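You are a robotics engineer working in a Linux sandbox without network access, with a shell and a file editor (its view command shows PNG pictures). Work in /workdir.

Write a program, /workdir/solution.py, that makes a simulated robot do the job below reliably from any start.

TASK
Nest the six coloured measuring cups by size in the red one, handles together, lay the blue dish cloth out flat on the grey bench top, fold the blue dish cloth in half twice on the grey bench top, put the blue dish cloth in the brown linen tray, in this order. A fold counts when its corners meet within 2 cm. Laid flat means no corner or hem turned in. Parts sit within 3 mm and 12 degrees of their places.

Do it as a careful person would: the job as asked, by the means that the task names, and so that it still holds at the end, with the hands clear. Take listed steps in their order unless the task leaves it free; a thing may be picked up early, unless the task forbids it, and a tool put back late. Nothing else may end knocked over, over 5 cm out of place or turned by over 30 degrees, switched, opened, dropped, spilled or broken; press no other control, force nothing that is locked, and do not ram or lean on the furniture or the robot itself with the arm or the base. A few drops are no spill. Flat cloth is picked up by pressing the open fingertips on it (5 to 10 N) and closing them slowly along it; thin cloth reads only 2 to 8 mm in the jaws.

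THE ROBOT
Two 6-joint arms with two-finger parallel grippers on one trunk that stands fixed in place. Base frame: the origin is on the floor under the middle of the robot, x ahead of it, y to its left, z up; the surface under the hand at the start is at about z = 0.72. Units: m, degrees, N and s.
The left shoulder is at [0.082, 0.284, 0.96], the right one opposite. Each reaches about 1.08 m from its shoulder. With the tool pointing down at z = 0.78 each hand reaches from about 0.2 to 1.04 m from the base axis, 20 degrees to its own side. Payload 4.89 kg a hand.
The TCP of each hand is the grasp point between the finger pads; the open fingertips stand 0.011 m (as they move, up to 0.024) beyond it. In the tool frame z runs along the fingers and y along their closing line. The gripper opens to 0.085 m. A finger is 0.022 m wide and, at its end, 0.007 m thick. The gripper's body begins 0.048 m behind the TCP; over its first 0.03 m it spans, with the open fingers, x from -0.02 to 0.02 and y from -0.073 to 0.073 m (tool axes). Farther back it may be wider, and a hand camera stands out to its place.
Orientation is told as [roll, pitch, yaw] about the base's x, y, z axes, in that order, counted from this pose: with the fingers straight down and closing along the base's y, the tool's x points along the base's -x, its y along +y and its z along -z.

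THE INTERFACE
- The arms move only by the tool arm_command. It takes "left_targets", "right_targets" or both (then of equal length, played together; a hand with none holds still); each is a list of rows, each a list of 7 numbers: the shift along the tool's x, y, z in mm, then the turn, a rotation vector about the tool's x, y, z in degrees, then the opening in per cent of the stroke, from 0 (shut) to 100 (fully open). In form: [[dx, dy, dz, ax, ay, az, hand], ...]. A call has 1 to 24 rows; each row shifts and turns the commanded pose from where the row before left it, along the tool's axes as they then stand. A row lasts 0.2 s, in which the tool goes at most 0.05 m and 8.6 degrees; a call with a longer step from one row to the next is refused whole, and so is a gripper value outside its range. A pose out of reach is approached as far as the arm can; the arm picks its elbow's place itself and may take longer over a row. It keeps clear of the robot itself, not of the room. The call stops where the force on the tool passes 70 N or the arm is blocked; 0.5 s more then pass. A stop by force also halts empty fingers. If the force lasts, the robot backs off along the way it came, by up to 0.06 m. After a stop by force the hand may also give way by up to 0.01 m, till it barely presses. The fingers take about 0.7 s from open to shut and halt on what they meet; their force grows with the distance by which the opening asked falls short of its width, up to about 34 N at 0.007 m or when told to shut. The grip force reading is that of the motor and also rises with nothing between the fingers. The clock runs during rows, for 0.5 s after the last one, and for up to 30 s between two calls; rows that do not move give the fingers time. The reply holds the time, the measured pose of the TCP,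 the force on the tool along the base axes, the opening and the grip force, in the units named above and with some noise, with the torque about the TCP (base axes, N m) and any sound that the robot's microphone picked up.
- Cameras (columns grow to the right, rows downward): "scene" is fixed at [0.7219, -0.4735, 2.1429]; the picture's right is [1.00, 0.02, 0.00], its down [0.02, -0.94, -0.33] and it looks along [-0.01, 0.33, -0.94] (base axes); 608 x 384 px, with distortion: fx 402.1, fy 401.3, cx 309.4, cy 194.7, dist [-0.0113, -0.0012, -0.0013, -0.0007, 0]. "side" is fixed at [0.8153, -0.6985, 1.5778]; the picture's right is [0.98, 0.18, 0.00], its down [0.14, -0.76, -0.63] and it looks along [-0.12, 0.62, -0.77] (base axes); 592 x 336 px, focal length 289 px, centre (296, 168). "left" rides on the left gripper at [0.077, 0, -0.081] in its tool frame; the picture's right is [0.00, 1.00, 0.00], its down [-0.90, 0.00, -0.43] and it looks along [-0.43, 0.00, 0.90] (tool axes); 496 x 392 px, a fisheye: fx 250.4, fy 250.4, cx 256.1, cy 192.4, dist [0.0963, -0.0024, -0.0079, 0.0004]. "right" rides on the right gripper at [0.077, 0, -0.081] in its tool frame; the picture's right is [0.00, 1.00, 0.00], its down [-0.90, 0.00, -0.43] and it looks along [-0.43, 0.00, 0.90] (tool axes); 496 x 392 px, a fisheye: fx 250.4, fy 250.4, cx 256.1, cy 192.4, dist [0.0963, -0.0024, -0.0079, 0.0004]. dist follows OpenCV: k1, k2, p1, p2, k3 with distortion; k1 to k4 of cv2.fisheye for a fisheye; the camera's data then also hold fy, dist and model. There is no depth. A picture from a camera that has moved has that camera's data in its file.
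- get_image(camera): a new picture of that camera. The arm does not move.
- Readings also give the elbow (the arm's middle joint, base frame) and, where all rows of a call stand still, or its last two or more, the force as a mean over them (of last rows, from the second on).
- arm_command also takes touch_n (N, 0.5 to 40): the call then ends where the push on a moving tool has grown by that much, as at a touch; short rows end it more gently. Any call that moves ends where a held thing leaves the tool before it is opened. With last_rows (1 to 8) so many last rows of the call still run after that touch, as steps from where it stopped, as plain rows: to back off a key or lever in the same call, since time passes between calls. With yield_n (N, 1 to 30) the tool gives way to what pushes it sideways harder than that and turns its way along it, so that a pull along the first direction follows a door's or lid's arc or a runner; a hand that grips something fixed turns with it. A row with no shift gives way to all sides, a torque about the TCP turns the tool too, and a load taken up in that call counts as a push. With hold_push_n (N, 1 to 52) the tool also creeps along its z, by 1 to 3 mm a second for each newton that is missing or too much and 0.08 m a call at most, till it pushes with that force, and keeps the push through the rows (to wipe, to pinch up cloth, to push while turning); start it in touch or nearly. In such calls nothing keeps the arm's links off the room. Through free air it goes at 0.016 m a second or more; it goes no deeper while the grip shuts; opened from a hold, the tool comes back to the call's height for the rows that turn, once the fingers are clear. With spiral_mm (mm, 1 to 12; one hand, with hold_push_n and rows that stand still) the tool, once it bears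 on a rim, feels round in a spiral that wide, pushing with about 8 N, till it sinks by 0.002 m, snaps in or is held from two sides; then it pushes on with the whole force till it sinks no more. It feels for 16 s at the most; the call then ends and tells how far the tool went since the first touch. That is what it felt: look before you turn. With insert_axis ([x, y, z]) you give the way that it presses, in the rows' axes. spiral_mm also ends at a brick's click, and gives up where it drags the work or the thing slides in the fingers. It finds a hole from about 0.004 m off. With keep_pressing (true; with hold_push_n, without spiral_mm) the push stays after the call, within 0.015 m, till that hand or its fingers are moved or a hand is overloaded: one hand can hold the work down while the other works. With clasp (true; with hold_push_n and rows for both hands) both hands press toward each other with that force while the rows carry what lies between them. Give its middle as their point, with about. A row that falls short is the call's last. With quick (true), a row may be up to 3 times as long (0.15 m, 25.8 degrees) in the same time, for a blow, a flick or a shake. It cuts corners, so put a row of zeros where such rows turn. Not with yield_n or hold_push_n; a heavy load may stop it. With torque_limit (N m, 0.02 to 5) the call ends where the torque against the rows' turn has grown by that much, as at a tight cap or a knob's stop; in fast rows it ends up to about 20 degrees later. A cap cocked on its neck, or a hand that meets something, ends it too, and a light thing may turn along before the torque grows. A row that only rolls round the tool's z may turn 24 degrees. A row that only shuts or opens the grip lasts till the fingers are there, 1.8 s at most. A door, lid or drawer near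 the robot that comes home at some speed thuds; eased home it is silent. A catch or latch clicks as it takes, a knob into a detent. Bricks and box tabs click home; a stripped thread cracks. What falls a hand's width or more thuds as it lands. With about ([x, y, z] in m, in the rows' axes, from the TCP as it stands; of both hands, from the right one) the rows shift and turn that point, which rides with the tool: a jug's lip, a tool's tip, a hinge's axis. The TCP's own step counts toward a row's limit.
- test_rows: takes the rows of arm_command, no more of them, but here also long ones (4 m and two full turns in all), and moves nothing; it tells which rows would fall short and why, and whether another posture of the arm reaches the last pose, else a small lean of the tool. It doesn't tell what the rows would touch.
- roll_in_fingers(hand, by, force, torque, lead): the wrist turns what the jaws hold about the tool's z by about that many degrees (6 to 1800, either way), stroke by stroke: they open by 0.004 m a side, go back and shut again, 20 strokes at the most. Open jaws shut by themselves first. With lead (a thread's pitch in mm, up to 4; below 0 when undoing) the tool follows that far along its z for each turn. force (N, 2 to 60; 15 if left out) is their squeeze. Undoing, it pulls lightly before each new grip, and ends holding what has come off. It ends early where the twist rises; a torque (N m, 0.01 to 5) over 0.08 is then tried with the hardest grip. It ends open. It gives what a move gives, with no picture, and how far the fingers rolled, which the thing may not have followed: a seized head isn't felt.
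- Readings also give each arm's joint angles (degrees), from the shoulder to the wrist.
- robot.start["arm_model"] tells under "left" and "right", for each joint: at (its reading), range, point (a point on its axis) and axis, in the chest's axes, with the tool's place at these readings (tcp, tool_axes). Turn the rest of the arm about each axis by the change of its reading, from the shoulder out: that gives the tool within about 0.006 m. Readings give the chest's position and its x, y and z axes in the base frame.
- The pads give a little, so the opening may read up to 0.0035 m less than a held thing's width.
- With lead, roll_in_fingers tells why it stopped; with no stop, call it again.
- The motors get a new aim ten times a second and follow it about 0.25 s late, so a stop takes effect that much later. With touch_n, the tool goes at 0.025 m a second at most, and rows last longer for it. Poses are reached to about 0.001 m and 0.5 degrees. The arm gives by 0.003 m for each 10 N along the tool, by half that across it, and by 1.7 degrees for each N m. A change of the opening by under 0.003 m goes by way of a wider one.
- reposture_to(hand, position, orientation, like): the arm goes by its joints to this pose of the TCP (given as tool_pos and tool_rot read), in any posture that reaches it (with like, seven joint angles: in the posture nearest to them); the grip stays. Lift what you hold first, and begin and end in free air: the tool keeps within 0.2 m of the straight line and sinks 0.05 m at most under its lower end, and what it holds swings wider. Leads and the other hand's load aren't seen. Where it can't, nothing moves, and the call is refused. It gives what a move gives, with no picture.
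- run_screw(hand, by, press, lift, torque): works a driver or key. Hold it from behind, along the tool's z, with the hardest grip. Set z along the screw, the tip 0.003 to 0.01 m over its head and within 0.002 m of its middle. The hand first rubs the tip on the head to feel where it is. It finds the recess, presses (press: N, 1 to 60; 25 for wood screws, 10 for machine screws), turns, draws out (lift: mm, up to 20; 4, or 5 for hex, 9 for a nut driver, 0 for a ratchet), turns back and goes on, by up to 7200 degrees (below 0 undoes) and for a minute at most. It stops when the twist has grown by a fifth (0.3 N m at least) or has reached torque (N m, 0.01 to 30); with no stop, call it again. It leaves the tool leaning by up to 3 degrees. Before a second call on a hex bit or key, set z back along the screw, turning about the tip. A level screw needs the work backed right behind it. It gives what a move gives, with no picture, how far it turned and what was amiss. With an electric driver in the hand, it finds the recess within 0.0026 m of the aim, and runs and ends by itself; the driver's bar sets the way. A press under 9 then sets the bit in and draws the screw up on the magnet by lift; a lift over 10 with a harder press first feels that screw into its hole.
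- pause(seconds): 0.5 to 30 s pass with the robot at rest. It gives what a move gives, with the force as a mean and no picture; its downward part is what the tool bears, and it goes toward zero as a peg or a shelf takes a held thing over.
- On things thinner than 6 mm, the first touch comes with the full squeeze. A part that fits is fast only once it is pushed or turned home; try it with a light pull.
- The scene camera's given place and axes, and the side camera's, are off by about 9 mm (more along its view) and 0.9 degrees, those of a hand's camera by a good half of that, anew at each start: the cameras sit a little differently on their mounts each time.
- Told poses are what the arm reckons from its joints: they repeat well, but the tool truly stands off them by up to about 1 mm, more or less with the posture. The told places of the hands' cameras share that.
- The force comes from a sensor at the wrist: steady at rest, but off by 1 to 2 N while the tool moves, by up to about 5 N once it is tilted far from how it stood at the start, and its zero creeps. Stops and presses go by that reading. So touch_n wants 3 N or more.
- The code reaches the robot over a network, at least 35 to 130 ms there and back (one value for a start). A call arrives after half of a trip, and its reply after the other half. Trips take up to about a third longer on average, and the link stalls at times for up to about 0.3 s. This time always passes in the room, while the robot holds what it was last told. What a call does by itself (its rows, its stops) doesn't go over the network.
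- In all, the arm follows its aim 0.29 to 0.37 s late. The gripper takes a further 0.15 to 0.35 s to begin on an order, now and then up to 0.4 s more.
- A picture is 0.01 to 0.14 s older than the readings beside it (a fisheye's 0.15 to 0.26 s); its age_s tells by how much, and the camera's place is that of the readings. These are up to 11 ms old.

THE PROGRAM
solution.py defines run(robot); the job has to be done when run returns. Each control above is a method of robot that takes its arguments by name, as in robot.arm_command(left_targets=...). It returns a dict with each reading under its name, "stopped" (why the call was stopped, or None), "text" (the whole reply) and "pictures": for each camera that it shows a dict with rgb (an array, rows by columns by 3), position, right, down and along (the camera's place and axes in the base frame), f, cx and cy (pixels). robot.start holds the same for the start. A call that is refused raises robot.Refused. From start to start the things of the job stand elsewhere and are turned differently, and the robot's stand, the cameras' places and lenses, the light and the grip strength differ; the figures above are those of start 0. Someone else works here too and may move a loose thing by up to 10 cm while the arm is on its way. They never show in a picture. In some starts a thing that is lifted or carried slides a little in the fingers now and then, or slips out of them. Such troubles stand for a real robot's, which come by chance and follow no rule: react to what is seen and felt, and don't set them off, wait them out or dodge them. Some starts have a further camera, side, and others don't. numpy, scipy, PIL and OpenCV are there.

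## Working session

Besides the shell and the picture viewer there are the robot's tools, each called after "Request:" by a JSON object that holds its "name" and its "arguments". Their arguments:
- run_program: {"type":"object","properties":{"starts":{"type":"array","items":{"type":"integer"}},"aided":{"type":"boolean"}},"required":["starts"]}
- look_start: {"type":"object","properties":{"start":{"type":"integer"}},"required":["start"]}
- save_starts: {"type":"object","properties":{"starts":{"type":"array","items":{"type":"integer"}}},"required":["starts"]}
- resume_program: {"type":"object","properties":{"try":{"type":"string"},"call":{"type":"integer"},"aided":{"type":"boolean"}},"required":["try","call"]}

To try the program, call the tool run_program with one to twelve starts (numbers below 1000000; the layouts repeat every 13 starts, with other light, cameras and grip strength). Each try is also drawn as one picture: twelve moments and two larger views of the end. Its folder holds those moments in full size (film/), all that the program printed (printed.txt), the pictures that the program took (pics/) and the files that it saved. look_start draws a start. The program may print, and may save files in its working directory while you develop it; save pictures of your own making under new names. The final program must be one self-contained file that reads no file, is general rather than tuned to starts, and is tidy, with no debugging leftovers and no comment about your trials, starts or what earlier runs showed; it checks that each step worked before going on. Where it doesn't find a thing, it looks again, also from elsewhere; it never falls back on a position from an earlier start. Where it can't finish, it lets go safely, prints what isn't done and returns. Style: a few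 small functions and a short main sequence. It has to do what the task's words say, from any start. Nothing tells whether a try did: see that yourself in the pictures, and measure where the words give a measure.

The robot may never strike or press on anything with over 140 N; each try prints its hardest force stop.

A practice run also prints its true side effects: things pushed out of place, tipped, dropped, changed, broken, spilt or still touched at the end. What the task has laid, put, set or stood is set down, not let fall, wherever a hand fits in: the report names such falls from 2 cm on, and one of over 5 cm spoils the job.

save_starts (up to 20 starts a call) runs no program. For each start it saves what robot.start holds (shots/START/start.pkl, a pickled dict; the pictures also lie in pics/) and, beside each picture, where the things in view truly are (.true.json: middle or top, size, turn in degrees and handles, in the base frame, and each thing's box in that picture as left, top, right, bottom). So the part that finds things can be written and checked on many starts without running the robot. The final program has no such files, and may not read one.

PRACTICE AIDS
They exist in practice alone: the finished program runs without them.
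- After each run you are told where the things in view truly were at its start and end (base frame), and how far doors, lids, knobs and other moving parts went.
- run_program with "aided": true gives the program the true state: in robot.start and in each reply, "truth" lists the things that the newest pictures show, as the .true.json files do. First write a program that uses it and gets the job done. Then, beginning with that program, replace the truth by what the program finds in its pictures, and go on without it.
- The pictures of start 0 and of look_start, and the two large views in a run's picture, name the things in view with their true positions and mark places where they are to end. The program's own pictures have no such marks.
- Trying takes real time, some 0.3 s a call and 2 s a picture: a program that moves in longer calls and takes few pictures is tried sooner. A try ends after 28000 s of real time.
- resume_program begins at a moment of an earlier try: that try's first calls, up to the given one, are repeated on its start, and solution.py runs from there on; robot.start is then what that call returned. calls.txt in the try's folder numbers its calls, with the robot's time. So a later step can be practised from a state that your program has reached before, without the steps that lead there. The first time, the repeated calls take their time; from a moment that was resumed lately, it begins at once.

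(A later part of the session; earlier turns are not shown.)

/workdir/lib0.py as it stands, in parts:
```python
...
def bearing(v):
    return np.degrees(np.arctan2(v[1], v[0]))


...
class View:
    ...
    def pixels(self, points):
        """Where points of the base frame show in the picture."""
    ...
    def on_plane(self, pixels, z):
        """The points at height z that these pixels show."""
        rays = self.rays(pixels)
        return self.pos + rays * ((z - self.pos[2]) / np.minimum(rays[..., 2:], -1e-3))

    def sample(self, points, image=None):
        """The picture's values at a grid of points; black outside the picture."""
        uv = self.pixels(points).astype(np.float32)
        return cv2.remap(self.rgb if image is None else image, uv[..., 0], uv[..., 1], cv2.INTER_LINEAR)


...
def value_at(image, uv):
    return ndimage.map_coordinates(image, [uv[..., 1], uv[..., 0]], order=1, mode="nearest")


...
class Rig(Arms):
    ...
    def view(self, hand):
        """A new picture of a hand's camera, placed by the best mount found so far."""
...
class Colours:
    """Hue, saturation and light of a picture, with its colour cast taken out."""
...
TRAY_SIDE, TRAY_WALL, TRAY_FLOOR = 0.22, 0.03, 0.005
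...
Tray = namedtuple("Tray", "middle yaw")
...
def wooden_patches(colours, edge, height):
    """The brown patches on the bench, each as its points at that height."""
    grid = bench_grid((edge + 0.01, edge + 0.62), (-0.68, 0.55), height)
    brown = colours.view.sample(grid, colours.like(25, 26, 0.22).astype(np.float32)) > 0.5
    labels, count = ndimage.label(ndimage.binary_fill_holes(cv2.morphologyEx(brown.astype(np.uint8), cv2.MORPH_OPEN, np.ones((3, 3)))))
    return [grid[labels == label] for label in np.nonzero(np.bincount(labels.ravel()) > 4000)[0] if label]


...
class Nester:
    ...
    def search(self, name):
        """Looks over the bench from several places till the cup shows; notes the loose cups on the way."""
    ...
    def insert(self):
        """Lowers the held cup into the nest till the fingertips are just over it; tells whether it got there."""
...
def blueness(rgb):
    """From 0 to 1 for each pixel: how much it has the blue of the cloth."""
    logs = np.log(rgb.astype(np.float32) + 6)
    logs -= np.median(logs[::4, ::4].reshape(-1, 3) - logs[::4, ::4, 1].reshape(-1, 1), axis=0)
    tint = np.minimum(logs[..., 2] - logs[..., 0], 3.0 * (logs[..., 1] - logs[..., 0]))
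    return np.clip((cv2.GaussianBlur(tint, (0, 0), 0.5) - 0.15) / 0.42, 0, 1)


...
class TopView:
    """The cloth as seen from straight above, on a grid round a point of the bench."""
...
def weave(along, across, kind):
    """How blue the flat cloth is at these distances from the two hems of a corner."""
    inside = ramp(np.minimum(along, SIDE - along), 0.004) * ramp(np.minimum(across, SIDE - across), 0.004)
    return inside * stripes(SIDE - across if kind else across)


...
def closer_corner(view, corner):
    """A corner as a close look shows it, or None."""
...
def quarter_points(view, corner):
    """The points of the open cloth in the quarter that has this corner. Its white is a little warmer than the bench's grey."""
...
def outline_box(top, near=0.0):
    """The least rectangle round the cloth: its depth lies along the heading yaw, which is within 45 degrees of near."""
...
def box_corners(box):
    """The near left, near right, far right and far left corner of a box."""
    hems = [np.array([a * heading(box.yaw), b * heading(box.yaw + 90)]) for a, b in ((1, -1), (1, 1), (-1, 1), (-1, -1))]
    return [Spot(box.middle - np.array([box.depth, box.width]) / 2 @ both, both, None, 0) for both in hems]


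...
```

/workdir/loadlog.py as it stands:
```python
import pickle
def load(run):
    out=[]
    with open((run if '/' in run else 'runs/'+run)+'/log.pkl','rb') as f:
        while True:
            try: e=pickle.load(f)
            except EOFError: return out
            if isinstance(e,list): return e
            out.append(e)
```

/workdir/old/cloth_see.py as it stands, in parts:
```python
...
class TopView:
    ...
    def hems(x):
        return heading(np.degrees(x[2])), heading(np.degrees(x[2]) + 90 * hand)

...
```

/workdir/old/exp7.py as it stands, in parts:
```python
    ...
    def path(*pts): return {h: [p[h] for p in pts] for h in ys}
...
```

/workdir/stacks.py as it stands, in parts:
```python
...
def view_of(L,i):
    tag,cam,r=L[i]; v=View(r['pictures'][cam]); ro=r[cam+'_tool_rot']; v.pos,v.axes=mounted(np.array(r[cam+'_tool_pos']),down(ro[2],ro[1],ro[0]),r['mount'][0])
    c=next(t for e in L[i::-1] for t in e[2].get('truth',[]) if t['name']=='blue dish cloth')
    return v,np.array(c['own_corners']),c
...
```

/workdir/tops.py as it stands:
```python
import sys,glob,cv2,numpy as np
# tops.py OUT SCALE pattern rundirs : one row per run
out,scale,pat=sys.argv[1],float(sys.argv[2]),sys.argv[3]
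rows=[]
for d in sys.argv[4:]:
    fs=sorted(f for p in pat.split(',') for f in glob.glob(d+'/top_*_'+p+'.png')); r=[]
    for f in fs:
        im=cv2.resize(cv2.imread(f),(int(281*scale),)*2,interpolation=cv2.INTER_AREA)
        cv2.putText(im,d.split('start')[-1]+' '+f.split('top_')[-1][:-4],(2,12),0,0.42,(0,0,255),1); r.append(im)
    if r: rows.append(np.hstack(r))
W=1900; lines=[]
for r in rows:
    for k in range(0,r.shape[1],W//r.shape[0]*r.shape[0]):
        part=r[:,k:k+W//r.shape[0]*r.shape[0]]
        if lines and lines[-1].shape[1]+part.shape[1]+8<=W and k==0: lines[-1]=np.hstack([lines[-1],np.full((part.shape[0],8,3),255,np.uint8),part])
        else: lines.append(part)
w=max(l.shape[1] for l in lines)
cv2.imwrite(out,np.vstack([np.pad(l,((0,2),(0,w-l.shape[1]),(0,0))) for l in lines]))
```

View /workdir/view/a.png

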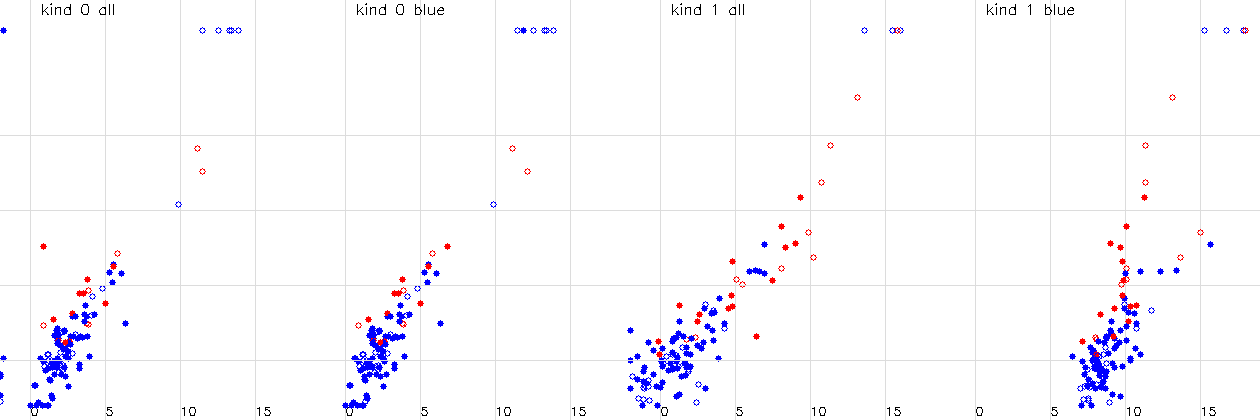

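```bash
cd /workdir && cat > /tmp/p.py <<'EOF'
import pickle,numpy as np
S=pickle.load(open('svset.pkl','rb'))
for s in S:
    if s['flat'] and (s['true'].sum()/2**.5>5 or s['z']>8 or (s['kind']==1 and s['blue']>11)): print(s['tag'],'corner',['NL','NR','FR','FL'][s['n']],s['kind'],'all %.1f blue %.1f'%(s['all'],s['blue']),s['true'].round(),round(s['z']))
EOF
python /tmp/p.py; for d in runs/057_* runs/060_* runs/063_*; do echo -n "${d: -12} "; grep -h '^PH.* fold[12] ' $d/out.txt | tail -2 | cut -c16- | sed 's/\[.*//' | tr -s ' ' | tr '\n' ' '; echo; done
```

```text
57/232:43 corner FL 1 all 4.8 blue 10.3 [4. 1.] 21
57/233:51 corner NL 0 all 3.3 blue 3.3 [1. 5.] 11
57/235:48 corner FL 0 all 5.0 blue 5.0 [2. 3.] 10
57/236:41 corner FR 1 all 4.5 blue 9.3 [2. 3.] 10
57/240:32 corner NR 1 all 7.0 blue 15.7 [ 1. 10.] 1
57/241:85 corner NR 0 all 5.3 blue 5.3 [8. 1.] 1
57/242:33 corner NR 0 all 6.1 blue 6.1 [4. 4.] 3
60/245:82 corner NL 0 all 1.5 blue 1.5 [-2.  6.] 9
60/245:83 corner NR 0 all 5.6 blue 5.6 [3. 6.] 1
60/246:51 corner NR 1 all 9.4 blue 11.3 [9. 7.] 17
60/249:44 corner NR 1 all 8.4 blue 9.7 [7. 3.] 15
60/250:55 corner NL 0 all 2.6 blue 2.6 [-2.  4.] 11
60/250:56 corner NR 0 all 3.8 blue 3.8 [1. 7.] 13
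60/250:58 corner FL 1 all 8.1 blue 10.1 [8. 5.] 17
60/252:32 corner FR 0 all 0.9 blue 6.8 [ 20. -10.] 21
60/253:33 corner FR 0 all 2.4 blue 2.4 [1. 0.] 9
63/256:35 corner NR 1 all 6.4 blue 13.4 [6. 3.] 1
63/256:36 corner FR 1 all 2.1 blue 11.0 [-1.  2.] 3
63/257:39 corner NR 1 all 4.8 blue 9.8 [5. 5.] 12
63/257:40 corner FR 1 all 6.6 blue 11.0 [6. 2.] 1
63/259:31 corner NL 1 all 2.7 blue 8.4 [ 5. -1.] 12
63/260:54 corner NL 1 all 7.5 blue 9.9 [6. 1.] 8
63/260:55 corner NR 0 all 5.5 blue 5.5 [5. 2.] 1
63/261:31 corner FR 1 all 4.8 blue 9.8 [5. 1.] 10
63/262:43 corner FR 1 all -0.0 blue 8.1 [ 1. -0.] 9
63/263:49 corner NL 1 all 9.0 blue 9.0 [7. 4.] 15
63/265:35 corner NL 0 all 5.6 blue 5.6 [6. 3.] 9
63/265:37 corner FR 1 all 6.4 blue 9.2 [2. 0.] 11
63/265:90 corner NR 1 all 6.0 blue 12.4 [3. 5.] 1
63/265:103 corner FL 0 all -1.8 blue 11.9 [15. 17.] 1
63/266:32 corner FR 1 all 7.0 blue 10.0 [-0.  9.] 1
057_start231  3 2 1 | 1 -2 2 | 3   1 -1 2 | 0 4 1 | -4 -3 7 | 4 0 3 | 10  
057_start232  -3 1 2 | -4 -4 4 | 6   0 2 3 | 0 0 1 | -5 -2 7 | 3 0 4 | 9  
057_start233  -2 2 0 | -1 -1 12 | 12   4 -1 2 | 2 -3 1 | -10 3 20 | 2 1 5 | 23  
057_start234  0 1 3 | -1 -1 2 | 3   1 1 3 | 1 1 1 | -2 -2 5 | 1 -1 4 | 6  
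057_start235  -2 3 1 | -5 0 9 | 10   2 3 6 | -1 1 5 | -3 -4 7 | 3 1 8 | 9  
057_start236  0 2 5 | 0 -4 3 | 5   3 0 3 | 2 1 1 | -5 0 6 | 0 -2 3 | 9  
057_start237  -1 2 2 | -2 -1 6 | 6   1 -2 3 | 0 -3 1 | -6 0 13 | 3 4 6 | 14  
057_start238 
057_start239  -1 5 4 | 0 2 4 | 6   2 1 3 | -2 -1 1 | 0 -2 6 | 1 2 4 | 5  
057_start240  1 4 1 | -1 1 2 | 4   0 -1 3 | -2 0 1 | -1 -1 7 | 3 1 6 | 7  
057_start241  -1 1 1 | 2 4 5 | 6   2 0 2 | 1 0 1 | -2 -1 12 | -2 0 9 | 12  
057_start242  -6 2 1 | -2 1 2 | 6   2 3 2 | 0 -4 1 | -3 -2 10 | 1 3 3 | 10  
060_start243  2 -3 2 | -8 0 20 | 21  
060_start244  -2 0 2 | 0 2 2 | 2   1 2 3 | 1 -1 1 | -5 -2 7 | 1 1 6 | 9  
060_start245  0 3 2 | -2 7 15 | 16  
060_start246  0 2 5 | -10 16 1 | 18   6 -3 5 | 5 -3 1 | 0 -4 10 | -11 11 8 | 22  
060_start247  3 3 2 | 10 0 2 | 10   -3 -6 3 | -5 -3 1 | 4 9 8 | 4 -1 3 | 17  
060_start248  12 -7 17 | 9 4 0 | 21   -3 -7 15 | 5 9 1 | 0 3 17 | -1 -3 18 | 23  
060_start249  0 0 2 | -1 0 2 | 2   2 -1 3 | 2 -1 1 | -6 -1 10 | 1 2 13 | 12  
060_start250  -5 4 1 | -5 -3 1 | 6   2 2 4 | -1 -3 4 | -3 -1 8 | 2 3 8 | 8  
060_start251  1 -1 1 | 3 -2 4 | 5   -2 -2 2 | 0 -1 1 | 1 3 5 | 3 -1 3 | 6  
060_start252  -1 5 1 | 9 -12 9 | 17   5 -4 3 | 0 -4 1 | -12 10 6 | 7 -3 4 | 23  
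060_start253  1 -5 1 | 1 0 1 | 5   1 -2 2 | 4 -1 1 | -5 1 10 | 1 2 10 | 13  
060_start254  -1 1 1 | 3 -1 1 | 3   4 0 2 | 3 -1 1 | -9 0 5 | 2 2 4 | 13  
063_start255  4 0 1 | 2 -3 1 | 4   3 -2 3 | 3 2 1 | -7 -1 6 | 1 1 5 | 12  
063_start256  -4 1 7 | 2 1 11 | 11   1 0 2 | -1 -3 1 | -5 1 9 | 4 2 2 | 11  
063_start257  6 -2 0 | 1 -1 1 | 6   1 -2 1 | 3 4 1 | -4 0 18 | 1 -3 9 | 19  
063_start258  1 2 2 | 0 -1 2 | 3   1 -2 3 | 1 -1 1 | -2 1 13 | 0 2 9 | 13  
063_start259  -5 0 1 | 4 -1 2 | 5   0 -1 3 | 0 -2 1 | -1 1 8 | 2 2 6 | 8  
063_start260 
063_start261  3 0 2 | 5 -2 2 | 5   1 -3 3 | 1 -1 1 | -3 4 6 | 0 -1 4 | 8  
063_start262  -1 4 3 | -1 -1 2 | 5   4 2 2 | 0 0 1 | -4 -2 5 | 0 0 4 | 9  
063_start263  2 -2 1 | -2 -2 1 | 3   0 -2 2 | 1 0 1 | -4 -1 8 | 1 2 6 | 9  
063_start264  -1 0 3 | 2 0 1 | 3   0 -2 2 | 3 -1 1 | -2 2 6 | -2 2 4 | 8  
063_start265  17 16 1 | 0 2 3 | 23   3 -5 1 | -14 11 1 | 5 -5 6 | 8 -2 6 | 26  
063_start266  0 -1 2 | -1 -4 7 | 8   1 -1 3 | 2 -1 1 | -5 3 18 | 3 0 4 | 19  
```

```bash
cd /workdir && cat > /tmp/p.py <<'EOF'
import pickle,sys,re
sys.path.insert(0,'.')
from lib0 import *
S=pickle.load(open('earset.pkl','rb'))
def feats(view,corner):
    along, across = np.meshgrid(np.arange(0.005, 0.06, 0.001), np.arange(0.001, 0.034, 0.001))
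    patch = view.sample(corner.pos + np.stack([along, across], -1) @ corner.hems, blueness(view.rgb))
    plain = np.median(patch[:, 28:], axis=1, keepdims=True)
    change = np.min([np.abs(patch - np.roll(plain, k, axis=0)) for k in range(-3, 4)], axis=0)
    logs = np.log(cv2.GaussianBlur(view.rgb.astype(np.float32), (0, 0), 0.7) + 6)
    patch = view.sample(corner.pos + np.stack([along, across], -1) @ corner.hems, logs)
    plain = np.median(patch[:, 28:], axis=1, keepdims=True)
    c2 = np.min([np.linalg.norm(patch - np.roll(plain, k, axis=0), axis=2) for k in range(-3, 4)], axis=0)
    return [np.count_nonzero(change[3:-3,:23]>0.5),np.count_nonzero(change[3:-3,3:23]>0.5),np.count_nonzero(c2[3:-3,:23]>0.4),np.count_nonzero(c2[3:-3,:23]>0.65)]
for s in sorted(S,key=lambda s:(s['on'],s['d'])):
    f=feats(s['view'],s['spot'])
    if s['d']>0.0175 or f[0]>5 or f[3]>10: print(s['run'][6:8],s['run'][-3:],s['on'],'d %d z %d'%(s['d']*1000,1000*np.ptp(s['grp'][:,2])),f,'fit %.2f'%s['spot'].fit)
EOF
python /tmp/p.py
```

```text
63 260 1 d 6 z 2 [np.int64(0), np.int64(0), np.int64(103), np.int64(19)] fit 0.99
60 245 1 d 16 z 15 [np.int64(6), np.int64(0), np.int64(6), np.int64(4)] fit 0.98
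60 246 1 d 18 z 1 [np.int64(42), np.int64(26), np.int64(62), np.int64(51)] fit 0.99
60 243 1 d 21 z 20 [np.int64(7), np.int64(4), np.int64(42), np.int64(26)] fit 0.97
60 248 1 d 21 z 17 [np.int64(0), np.int64(0), np.int64(0), np.int64(0)] fit 0.97
63 265 1 d 23 z 1 [np.int64(0), np.int64(0), np.int64(0), np.int64(0)] fit 0.99
52 230 1 d 37 z 23 [np.int64(26), np.int64(26), np.int64(136), np.int64(24)] fit 0.78
57 232 2 d 8 z 6 [np.int64(10), np.int64(0), np.int64(27), np.int64(12)] fit 0.87
60 253 2 d 12 z 9 [np.int64(11), np.int64(0), np.int64(18), np.int64(14)] fit 0.91
60 254 2 d 13 z 4 [np.int64(29), np.int64(9), np.int64(82), np.int64(51)] fit 0.91
60 243 2 d 18 z 12 [np.int64(16), np.int64(0), np.int64(27), np.int64(7)] fit 0.71
63 257 2 d 18 z 17 [np.int64(0), np.int64(0), np.int64(0), np.int64(0)] fit 0.99
63 266 2 d 18 z 17 [np.int64(0), np.int64(0), np.int64(0), np.int64(0)] fit 0.99
52 219 2 d 19 z 19 [np.int64(0), np.int64(0), np.int64(0), np.int64(0)] fit 0.97
52 226 2 d 20 z 12 [np.int64(82), np.int64(39), np.int64(139), np.int64(90)] fit 0.76
57 241 2 d 21 z 18 [np.int64(0), np.int64(0), np.int64(0), np.int64(0)] fit 0.91
60 246 2 d 22 z 9 [np.int64(0), np.int64(0), np.int64(0), np.int64(0)] fit 0.95
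60 252 2 d 22 z 5 [np.int64(11), np.int64(6), np.int64(42), np.int64(25)] fit 1.00
60 248 2 d 22 z 17 [np.int64(0), np.int64(0), np.int64(0), np.int64(0)] fit 0.97
57 233 2 d 23 z 19 [np.int64(59), np.int64(29), np.int64(93), np.int64(46)] fit 0.89
63 265 2 d 25 z 5 [np.int64(0), np.int64(0), np.int64(14), np.int64(0)] fit 0.99
60 244 T d 16 z 5 [np.int64(42), np.int64(27), np.int64(48), np.int64(27)] fit 0.91
60 254 T d 17 z 5 [np.int64(36), np.int64(24), np.int64(57), np.int64(40)] fit 0.92
63 266 T d 18 z 16 [np.int64(0), np.int64(0), np.int64(0), np.int64(0)] fit 0.98
63 257 T d 18 z 17 [np.int64(0), np.int64(0), np.int64(0), np.int64(0)] fit 0.98
60 253 T d 20 z 8 [np.int64(117), np.int64(91), np.int64(134), np.int64(115)] fit 0.76
60 248 T d 20 z 10 [np.int64(4), np.int64(0), np.int64(55), np.int64(19)] fit 0.94
60 249 T d 24 z 14 [np.int64(103), np.int64(76), np.int64(131), np.int64(108)] fit 0.77
63 264 T d 25 z 4 [np.int64(6), np.int64(0), np.int64(7), np.int64(0)] fit 0.93
60 246 T d 25 z 15 [np.int64(43), np.int64(32), np.int64(163), np.int64(36)] fit 0.91
60 252 T d 27 z 5 [np.int64(31), np.int64(22), np.int64(46), np.int64(37)] fit 0.99
60 247 T d 29 z 9 [np.int64(2), np.int64(0), np.int64(2), np.int64(0)] fit 0.45
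63 255 T d 30 z 4 [np.int64(0), np.int64(0), np.int64(7), np.int64(0)] fit 0.74
```

```bash
cd /workdir && cat > /tmp/p.py <<'EOF'
import pickle,sys,re
sys.path.insert(0,'.')
from lib0 import *
from loadlog import load
from stacks import view_of
import glob
def spread(view, corner, kind):
    offsets = (quarter_points(view, corner) - corner.pos) @ corner.hems.T
    side, end = np.percentile(offsets[offsets.max(axis=1) < 0.04], 0.3, axis=0)
    across, shifts = np.arange(0.04, 0.11, 0.001), np.arange(-0.005, 0.034, 0.001)
    line = corner.pos + 0.03 * corner.hems[0] + (end + across)[:, None] * corner.hems[1]
    blue = value_at(blueness(view.rgb), view.pixels(line))
    e=((weave(0.03, across - shifts[:, None], kind) - blue) ** 2).mean(axis=1)
    return round(1000*side), round(1000*end), round(1000*shifts[e.argmin()]), round(float(e.min()),3)
for run in sorted(glob.glob('runs/063_*'))+['runs/064_start255']:
    txt=open(run+'/out.txt').read(); m=re.findall(r'STACKED #(\d+)',txt)
    if not m: continue
    L=load(run); i=int(m[-1]); v,oc,c=view_of(L,i)
    v0,_,_=view_of(L,i-1); top=TopView(v0,v0.on_plane(v0.centre[None],0.721)[0]); box=outline_box(top,bearing(np.array(c['centre'])-oc.mean(0))+45)
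    corner=closer_corner(v,box_corners(box)[0])
    kinds=re.findall(r'CLOSE #\d+ \S+ (\S+)',txt); kind='bw'.index(kinds[-1][1]) if kinds else 0
    print(run[-12:],'top kind',kind,'spot',corner.kind,'fit %.2f'%corner.fit,spread(v,corner,kind),re.findall(r'PH #\d+ tray(.*?)\[',txt)[-1])
EOF
python /tmp/p.py
```

```text
063_start255 top kind 0 spot 1 fit 0.74 (0, -4, 32, 0.015)       1   -1   8 |   16    3   6 |  -13   -2  10 |   -3    0  10 | 30 
063_start256 top kind 1 spot 1 fit 0.99 (-2, -8, 8, 0.007)       2    0   7 |    0   -3   6 |   -5    1  13 |    4    2   8 | 11 
063_start257 top kind 1 spot 1 fit 0.98 (-2, -4, 5, 0.011)       4   -1   7 |    1    1   6 |   -6    1  23 |    1   -1  13 | 19 
063_start258 top kind 0 spot 0 fit 0.90 (0, -6, 8, 0.028)      -2   -2   7 |    2    0   6 |   -3    0  16 |    2    2  13 | 11 
063_start259 top kind 0 spot 0 fit 0.79 (-2, -6, 8, 0.016)       1   -1   7 |   -1   -3   6 |   -2    3  10 |    2    1   8 | 7 
063_start261 top kind 1 spot 1 fit 0.97 (-2, -6, 8, 0.027)       1   -3   8 |    0   -2   6 |   -3    4  11 |    2    0   9 | 9 
063_start262 top kind 1 spot 1 fit 0.98 (-2, -4, 5, 0.015)       3    1   7 |    0    0   6 |   -4    0  10 |    1   -2   8 | 7 
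063_start263 top kind 0 spot 0 fit 0.75 (-2, -10, 12, 0.012)       2    0   7 |    3    1   6 |   -6   -3  11 |    2    2   9 | 11 
063_start264 top kind 1 spot 0 fit 0.93 (0, -11, 25, 0.015)       6    0   7 |    5    0   6 |  -18   -4  10 |    6    4  10 | 25 
063_start265 top kind 1 spot 1 fit 0.98 (0, -4, 5, 0.014)       0    0   7 |   -1   -2   6 |   -3    0  11 |    4    2  11 | 8 
063_start266 top kind 1 spot 1 fit 0.98 (-3, -7, 8, 0.014)       2   -2   7 |    0   -3   6 |   -6    4  22 |    4    1   8 | 18 
064_start255 top kind 0 spot 1 fit 0.94 (-2, 2, 25, 0.013)      10   -5   8 |    6   -3   6 |  -13    3  12 |   -3    4  11 | 24 
```

```bash
cd /workdir && cat > /tmp/p.py <<'EOF'
import sys,glob
sys.path.insert(0,'.')
import numpy as np
from loadlog import load
for run in sorted(glob.glob('runs/057_*')+glob.glob('runs/060_*')+glob.glob('runs/063_*')):
    L=load(run); last={}
    for i,(tag,cam,r) in enumerate(L):
        for t in r.get('truth',[]):
            if t['name'] in('drying board','linen tray'):
                p=np.array(t.get('centre',t.get('top')))
                if t['name'] in last and np.linalg.norm(p-last[t['name']][0])>0.004: print(run[-12:],t['name'],'#%d..%d'%(last[t['name']][1],i),last[t['name']][2],r['time_s'],(p-last[t['name']][0]).round(3))
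                last[t['name']]=(p,i,r['time_s'])
EOF
python /tmp/p.py; grep -v '^ \|^CN' runs/063_start256/out.txt | sed -n 1,32p | cut -c1-190
```

```text
063_start256 drying board #30..31 211.2 229.3 [-0.013 -0.007  0.   ]
063_start256 drying board #31..32 229.3 257.9 [-0.005 -0.001  0.   ]
BENCH 0.4416 -0.0258 [0.6426, -0.3524, 0.725] 10.9228 [0.6256, 0.172, 0.72] ('err', np.float64(-0.002), [-0.005, 0.005, 0.0], np.float64(0.002))
TRY orange 0.0775 37.8
seated orange True 43.3
TRY yellow 0.0696 62.4
seated yellow True 68.1
TRY green 0.0617 87.8
seated green True 93.8
TRY blue 0.0535 120.0
seated blue True 126.0
!!SHORT left 140.3 [0.5391, 0.2183, 0.895] [0.5394, 0.2182, 0.895] stopped in row 5 (left hand): the held thing left the tool; the commanded pose is now the measured one 0.0 [-0.2, 0.3, 0.5]
TRY purple 0.0 140.3
TRY purple 0.0455 165.4
seated purple True 171.7
NESTED 171.7
SEE 0 #29 p t 175.1 area 0.164 [87, 82] ('open', 0.21, [168, 97, 43, 194], 0.796) plan facing 1 yaw -9 span 0.215/0.280 away 1
pinch True [0.0109, 0.0036] 193.0
taut 0.2103 0.2796 None
SEE 1 #30 p t 211.2 area 0.500 [99, 86] ('open', 0.53, [333, 280, 239, 152], 0.755) plan facing 0 yaw -47 span 0.222/0.240 away 0
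pinch False [0.0, 0.0023] 222.2
SEE 2 #31 p t 229.3 area 0.508 [98, 91, 80] ('open', 0.54, [337, 282, 239, 154], 0.755) plan facing 0 yaw -46 span 0.227/0.240 away 0
pinch True [0.0023, 0.0023] 241.7
taut 0.222 0.2394 None
SEE 3 #32 p t 257.9 area 0.938 [99, 93, 88, 88] ('open', 0.98, [329, 303, 300, 337], 0.731) plan facing 0 yaw 89 span 0.227/0.240 away 1
pinch True [0.002, 0.0023] 271.9
taut 0.2221 0.2399 None
SEE 4 #33 open t 291.1 area 0.941 [] ('open', 0.99, [327, 332, 327, 330], 0.73) None
CLOSE #34 303.4 bwwb ok | ([327, 332, 327, 330], 0.73, [0, 6, 2, 5])
FLAT [327, 332, 327, 330] 0.73 err [[0, 0], [-6, -3], [-1, -2], [-5, 1]]
TAB 1 True [2.0, 2.0] 341.2
taut 0.265 0.273 stopped in row 4 (right hand): the force on the tool changed by as much as was asked; the commanded pose now lies on the row's line, as far along as the tool got
PH #42 bit1   -286   -3  70 | -285   -3  75 | 294 [2.0, 2.0] 0.798 344.1
PH #45 laid1   -11    0  30 |   -5    1  32 | 32 [2.0, 2.0] 0.755 352.7
```

```bash
cd /workdir && python tops.py view/a.png 1.2 'p,open' runs/063_start256; cat src/bench.py
```

```text
BENCH_Z, EDGE_TRIM = 0.72, 0.005
TRAY_SIDE, TRAY_WALL, TRAY_FLOOR = 0.22, 0.03, 0.005
BOARD_HALF, BOARD_HEIGHT = 0.17, 0.012
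Tray = namedtuple("Tray", "middle yaw")


def bench_grid(xs, ys, height=0.0, cell=0.002):
    x, y = np.meshgrid(np.arange(*xs, cell), np.arange(*ys, cell), indexing="ij")
    return np.stack([x, y, np.full(x.shape, BENCH_Z + height)], axis=-1)


def find_edge(colours, low, high):
    """The x of the bench top's near edge, between these two, or None: a sharp step between grey bands, all along the picture."""
    _, y, height = colours.view.pos - BENCH_Z * UP
    grid = bench_grid((low, high), (y - height / 2, y + height / 2), cell=height / 250)
    strips = np.log(cv2.blur(colours.view.sample(grid, colours.rgb), (15, 1)) + 1)
    grey = ndimage.minimum_filter1d(colours.view.sample(grid, (colours.vivid < 0.25).astype(np.float32)), 21, axis=0)
    bands = ndimage.median_filter(strips, (9, 1, 1))
    sharp = np.linalg.norm(strips[9:-5] - strips[5:-9], axis=2)
    lasting = np.linalg.norm(bands[14:] - bands[:-14], axis=2)
    clear = np.percentile(np.minimum(sharp, 1.2 * lasting) * grey[7:-7], 45, axis=1)
    return grid[7 + clear.argmax(), 0, 0] + EDGE_TRIM if clear.max() > 0.04 else None


def wooden_patches(colours, edge, height):
    """The brown patches on the bench, each as its points at that height."""
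    grid = bench_grid((edge + 0.01, edge + 0.62), (-0.68, 0.55), height)
    brown = colours.view.sample(grid, colours.like(25, 26, 0.22).astype(np.float32)) > 0.5
    labels, count = ndimage.label(ndimage.binary_fill_holes(cv2.morphologyEx(brown.astype(np.uint8), cv2.MORPH_OPEN, np.ones((3, 3)))))
    return [grid[labels == label] for label in np.nonzero(np.bincount(labels.ravel()) > 4000)[0] if label]


def find_tray(colours, edge, limit):
    """The tray by its rim, right of y = limit, or None. The far sides count: the near ones show with their wall."""
    for points in sorted(wooden_patches(colours, edge, TRAY_WALL), key=lambda patch: patch[:, 1].mean()):
        _, sides, angle = cv2.minAreaRect(points[:, :2].astype(np.float32))
        if points[:, 1].mean() < limit and all(-0.015 < side - TRAY_SIDE < 0.035 for side in sides):
            yaw = wrap(4 * angle) / 4
            middle = (BENCH_Z + TRAY_FLOOR) * UP
            for axis in (heading(yaw), heading(yaw + 90)):
                low, high = np.min(points @ axis), np.max(points @ axis)
                share = ramp(colours.view.pos @ axis - (low + high) / 2, 0.3)
                middle = middle + axis * (share * (low + TRAY_SIDE / 2) + (1 - share) * (high - TRAY_SIDE / 2))
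            return Tray(middle, yaw)


def find_board(colours, edge, tray):
    """The middle of the board's side that faces the tray, or None."""
    for points in wooden_patches(colours, edge, 0):
        xs = np.unique(points[:, 0])
        if points[:, 1].min() > tray.middle[1] + TRAY_SIDE and xs[-1] - xs[0] > 1.8 * BOARD_HALF:
            ys = np.array([points[points[:, 0] == x, 1].min() for x in xs])
            return np.array([xs[0] + BOARD_HALF, np.percentile(ys, 25), BENCH_Z])


class Bench:
    """The bench top's near edge, the tray, and the lane for the cloth between the tray and the cups' board."""

    def __init__(self, rig):
        self.edge = self.tray = self.board = self.nest = None
        for aim in ((0.47, -0.15), (0.56, -0.08), (0.51, 0.0), (0.6, -0.2), (0.45, -0.3), (0.7, -0.1)):
            colours = Colours(rig.look("right", np.array([*aim, BENCH_Z]), 0.5))
            if not self.edge and (rough := find_edge(colours, 0.28, 0.68)):
                closer = Colours(rig.look("right", np.array([rough + 0.02, -0.05, BENCH_Z]), 0.24))
                self.edge = find_edge(closer, rough - 0.03, rough + 0.035)
            elif self.edge and self.update(colours):
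                return
        raise Stuck("the bench, its board and the tray can't be made out")

    def update(self, colours):
        """Takes over what this picture shows of the tray and the board; tells whether both are known."""
        self.tray = find_tray(colours, self.edge, 0 if self.board is None else self.board[1] - 0.1) or self.tray
        board = self.tray and find_board(colours, self.edge, self.tray)
        self.board = self.board if board is None else board
        return self.board is not None

    @property
    def cups(self):
        return self.board + [0.04, 0.2, 0.04]

    @property
    def lane(self):
        turned = np.radians(self.tray.yaw)
        return (self.board[1] + self.tray.middle[1] + TRAY_SIDE / 2 * (np.cos(turned) + abs(np.sin(turned)))) / 2

    def at(self, x, height=0.0):
        return np.array([x, self.lane, BENCH_Z + height])

    def nearer_hand(self, place):
        return HANDS[int(place[1] < self.lane)]

    def room(self, pos, rot, gap):
        """How clear a hand that closes at this pose is of the tray's wall, the cups and their board, and of the near edge."""
        fingers = np.vstack([finger_points(pos, rot, opening) for opening in np.linspace(0, gap, 6)])
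        balls = np.r_[np.c_[fingers, np.zeros(len(fingers))], np.c_[pos + HAND_BALLS[2:, :3] @ rot.T, HAND_BALLS[2:, 3]]]
        off = np.abs((balls[:, :3] - self.tray.middle) @ turn(UP, self.tray.yaw))[:, :2].max(axis=1)
        tray = np.maximum(np.abs(off - TRAY_SIDE / 2 + 0.004) - 0.004, balls[:, 2] - BENCH_Z - TRAY_WALL)
        x, y, z = (balls[:, :3] - self.board).T
        board = np.max([np.abs(x) - BOARD_HALF, -y, z - BOARD_HEIGHT], axis=0)
        things = np.min([tray, board, cup_distance(self.nest, balls[:, :3]) - 0.005], axis=0)
        return min((things - balls[:, 3]).min(), fingers[::4, 0].min() - self.edge + 0.006)
```

View /workdir/view/a.png

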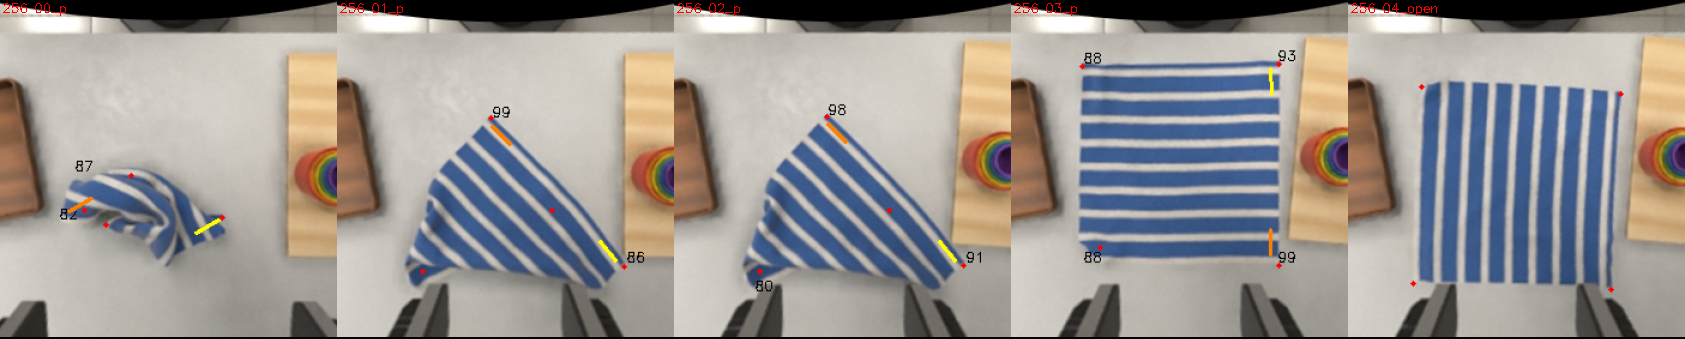

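```bash
cd /workdir && cat > /tmp/p.py <<'EOF'
import sys,glob,re
sys.path.insert(0,'.')
from lib0 import *
from loadlog import load
from stacks import view_of
for run in sorted(glob.glob('runs/063_*')):
    L=load(run); txt=open(run+'/out.txt').read(); b=re.search(r'BENCH (\S+) \S+ \[(.*?)\] \S+ \[(.*?)\]',txt); edge=float(b[1]); tray=Tray(np.array(eval(b[2])),0)
    out=[]
    for m in list(re.finditer(r'SEE \d+ #(\d+) p',txt))[:3]:
        i=int(m[1]); v,_,_=view_of(L,i); t=next(t for e in L[i::-1] for t in e[2].get('truth',[]) if t['name']=='drying board')
        for points in wooden_patches(Colours(v),edge,0):
            if points[:,1].min()>tray.middle[1]+TRAY_SIDE: out.append((round(1000*(points[:,0].min()-t['centre'][0])),round(1000*(points[:,0].max()-t['centre'][0]))))
    print(run[-3:],round(1000*(eval(b[3])[0]-t['centre'][0])),out,t.get('size'))
EOF
python /tmp/p.py
```

```text
255 -6 [(-170, 170), (-170, 168), (-170, 170)] [0.25, 0.335, 0.012]
256 -5 [(-174, 164), (-174, 164), (-179, 171)] [0.25, 0.335, 0.012]
257 -17 [(-169, 169), (-169, 171), (-169, 171)] [0.25, 0.335, 0.012]
258 -1 [(-165, 175), (-165, 175), (-165, 175)] [0.25, 0.335, 0.012]
259 -20 [(-172, 168), (-172, 168), (-172, 168)] [0.25, 0.335, 0.012]
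260 -23 [(-171, 169), (-171, 171), (-173, 169)] [0.25, 0.335, 0.012]
261 -3 [(-171, 169), (-171, 169), (-171, 167)] [0.25, 0.335, 0.012]
262 -21 [(-171, 167), (-171, 167), (-169, 167)] [0.25, 0.335, 0.012]
263 -20 [(-170, 170), (-170, 170), (-172, 170)] [0.25, 0.335, 0.012]
264 -1 [(-173, 165), (-173, 167), (-173, 165)] [0.25, 0.335, 0.012]
265 -22 [(-170, 168), (-170, 168), (-170, 168)] [0.25, 0.335, 0.012]
266 -21 [(-173, 167), (-171, 167), (-173, 167)] [0.25, 0.335, 0.012]
```

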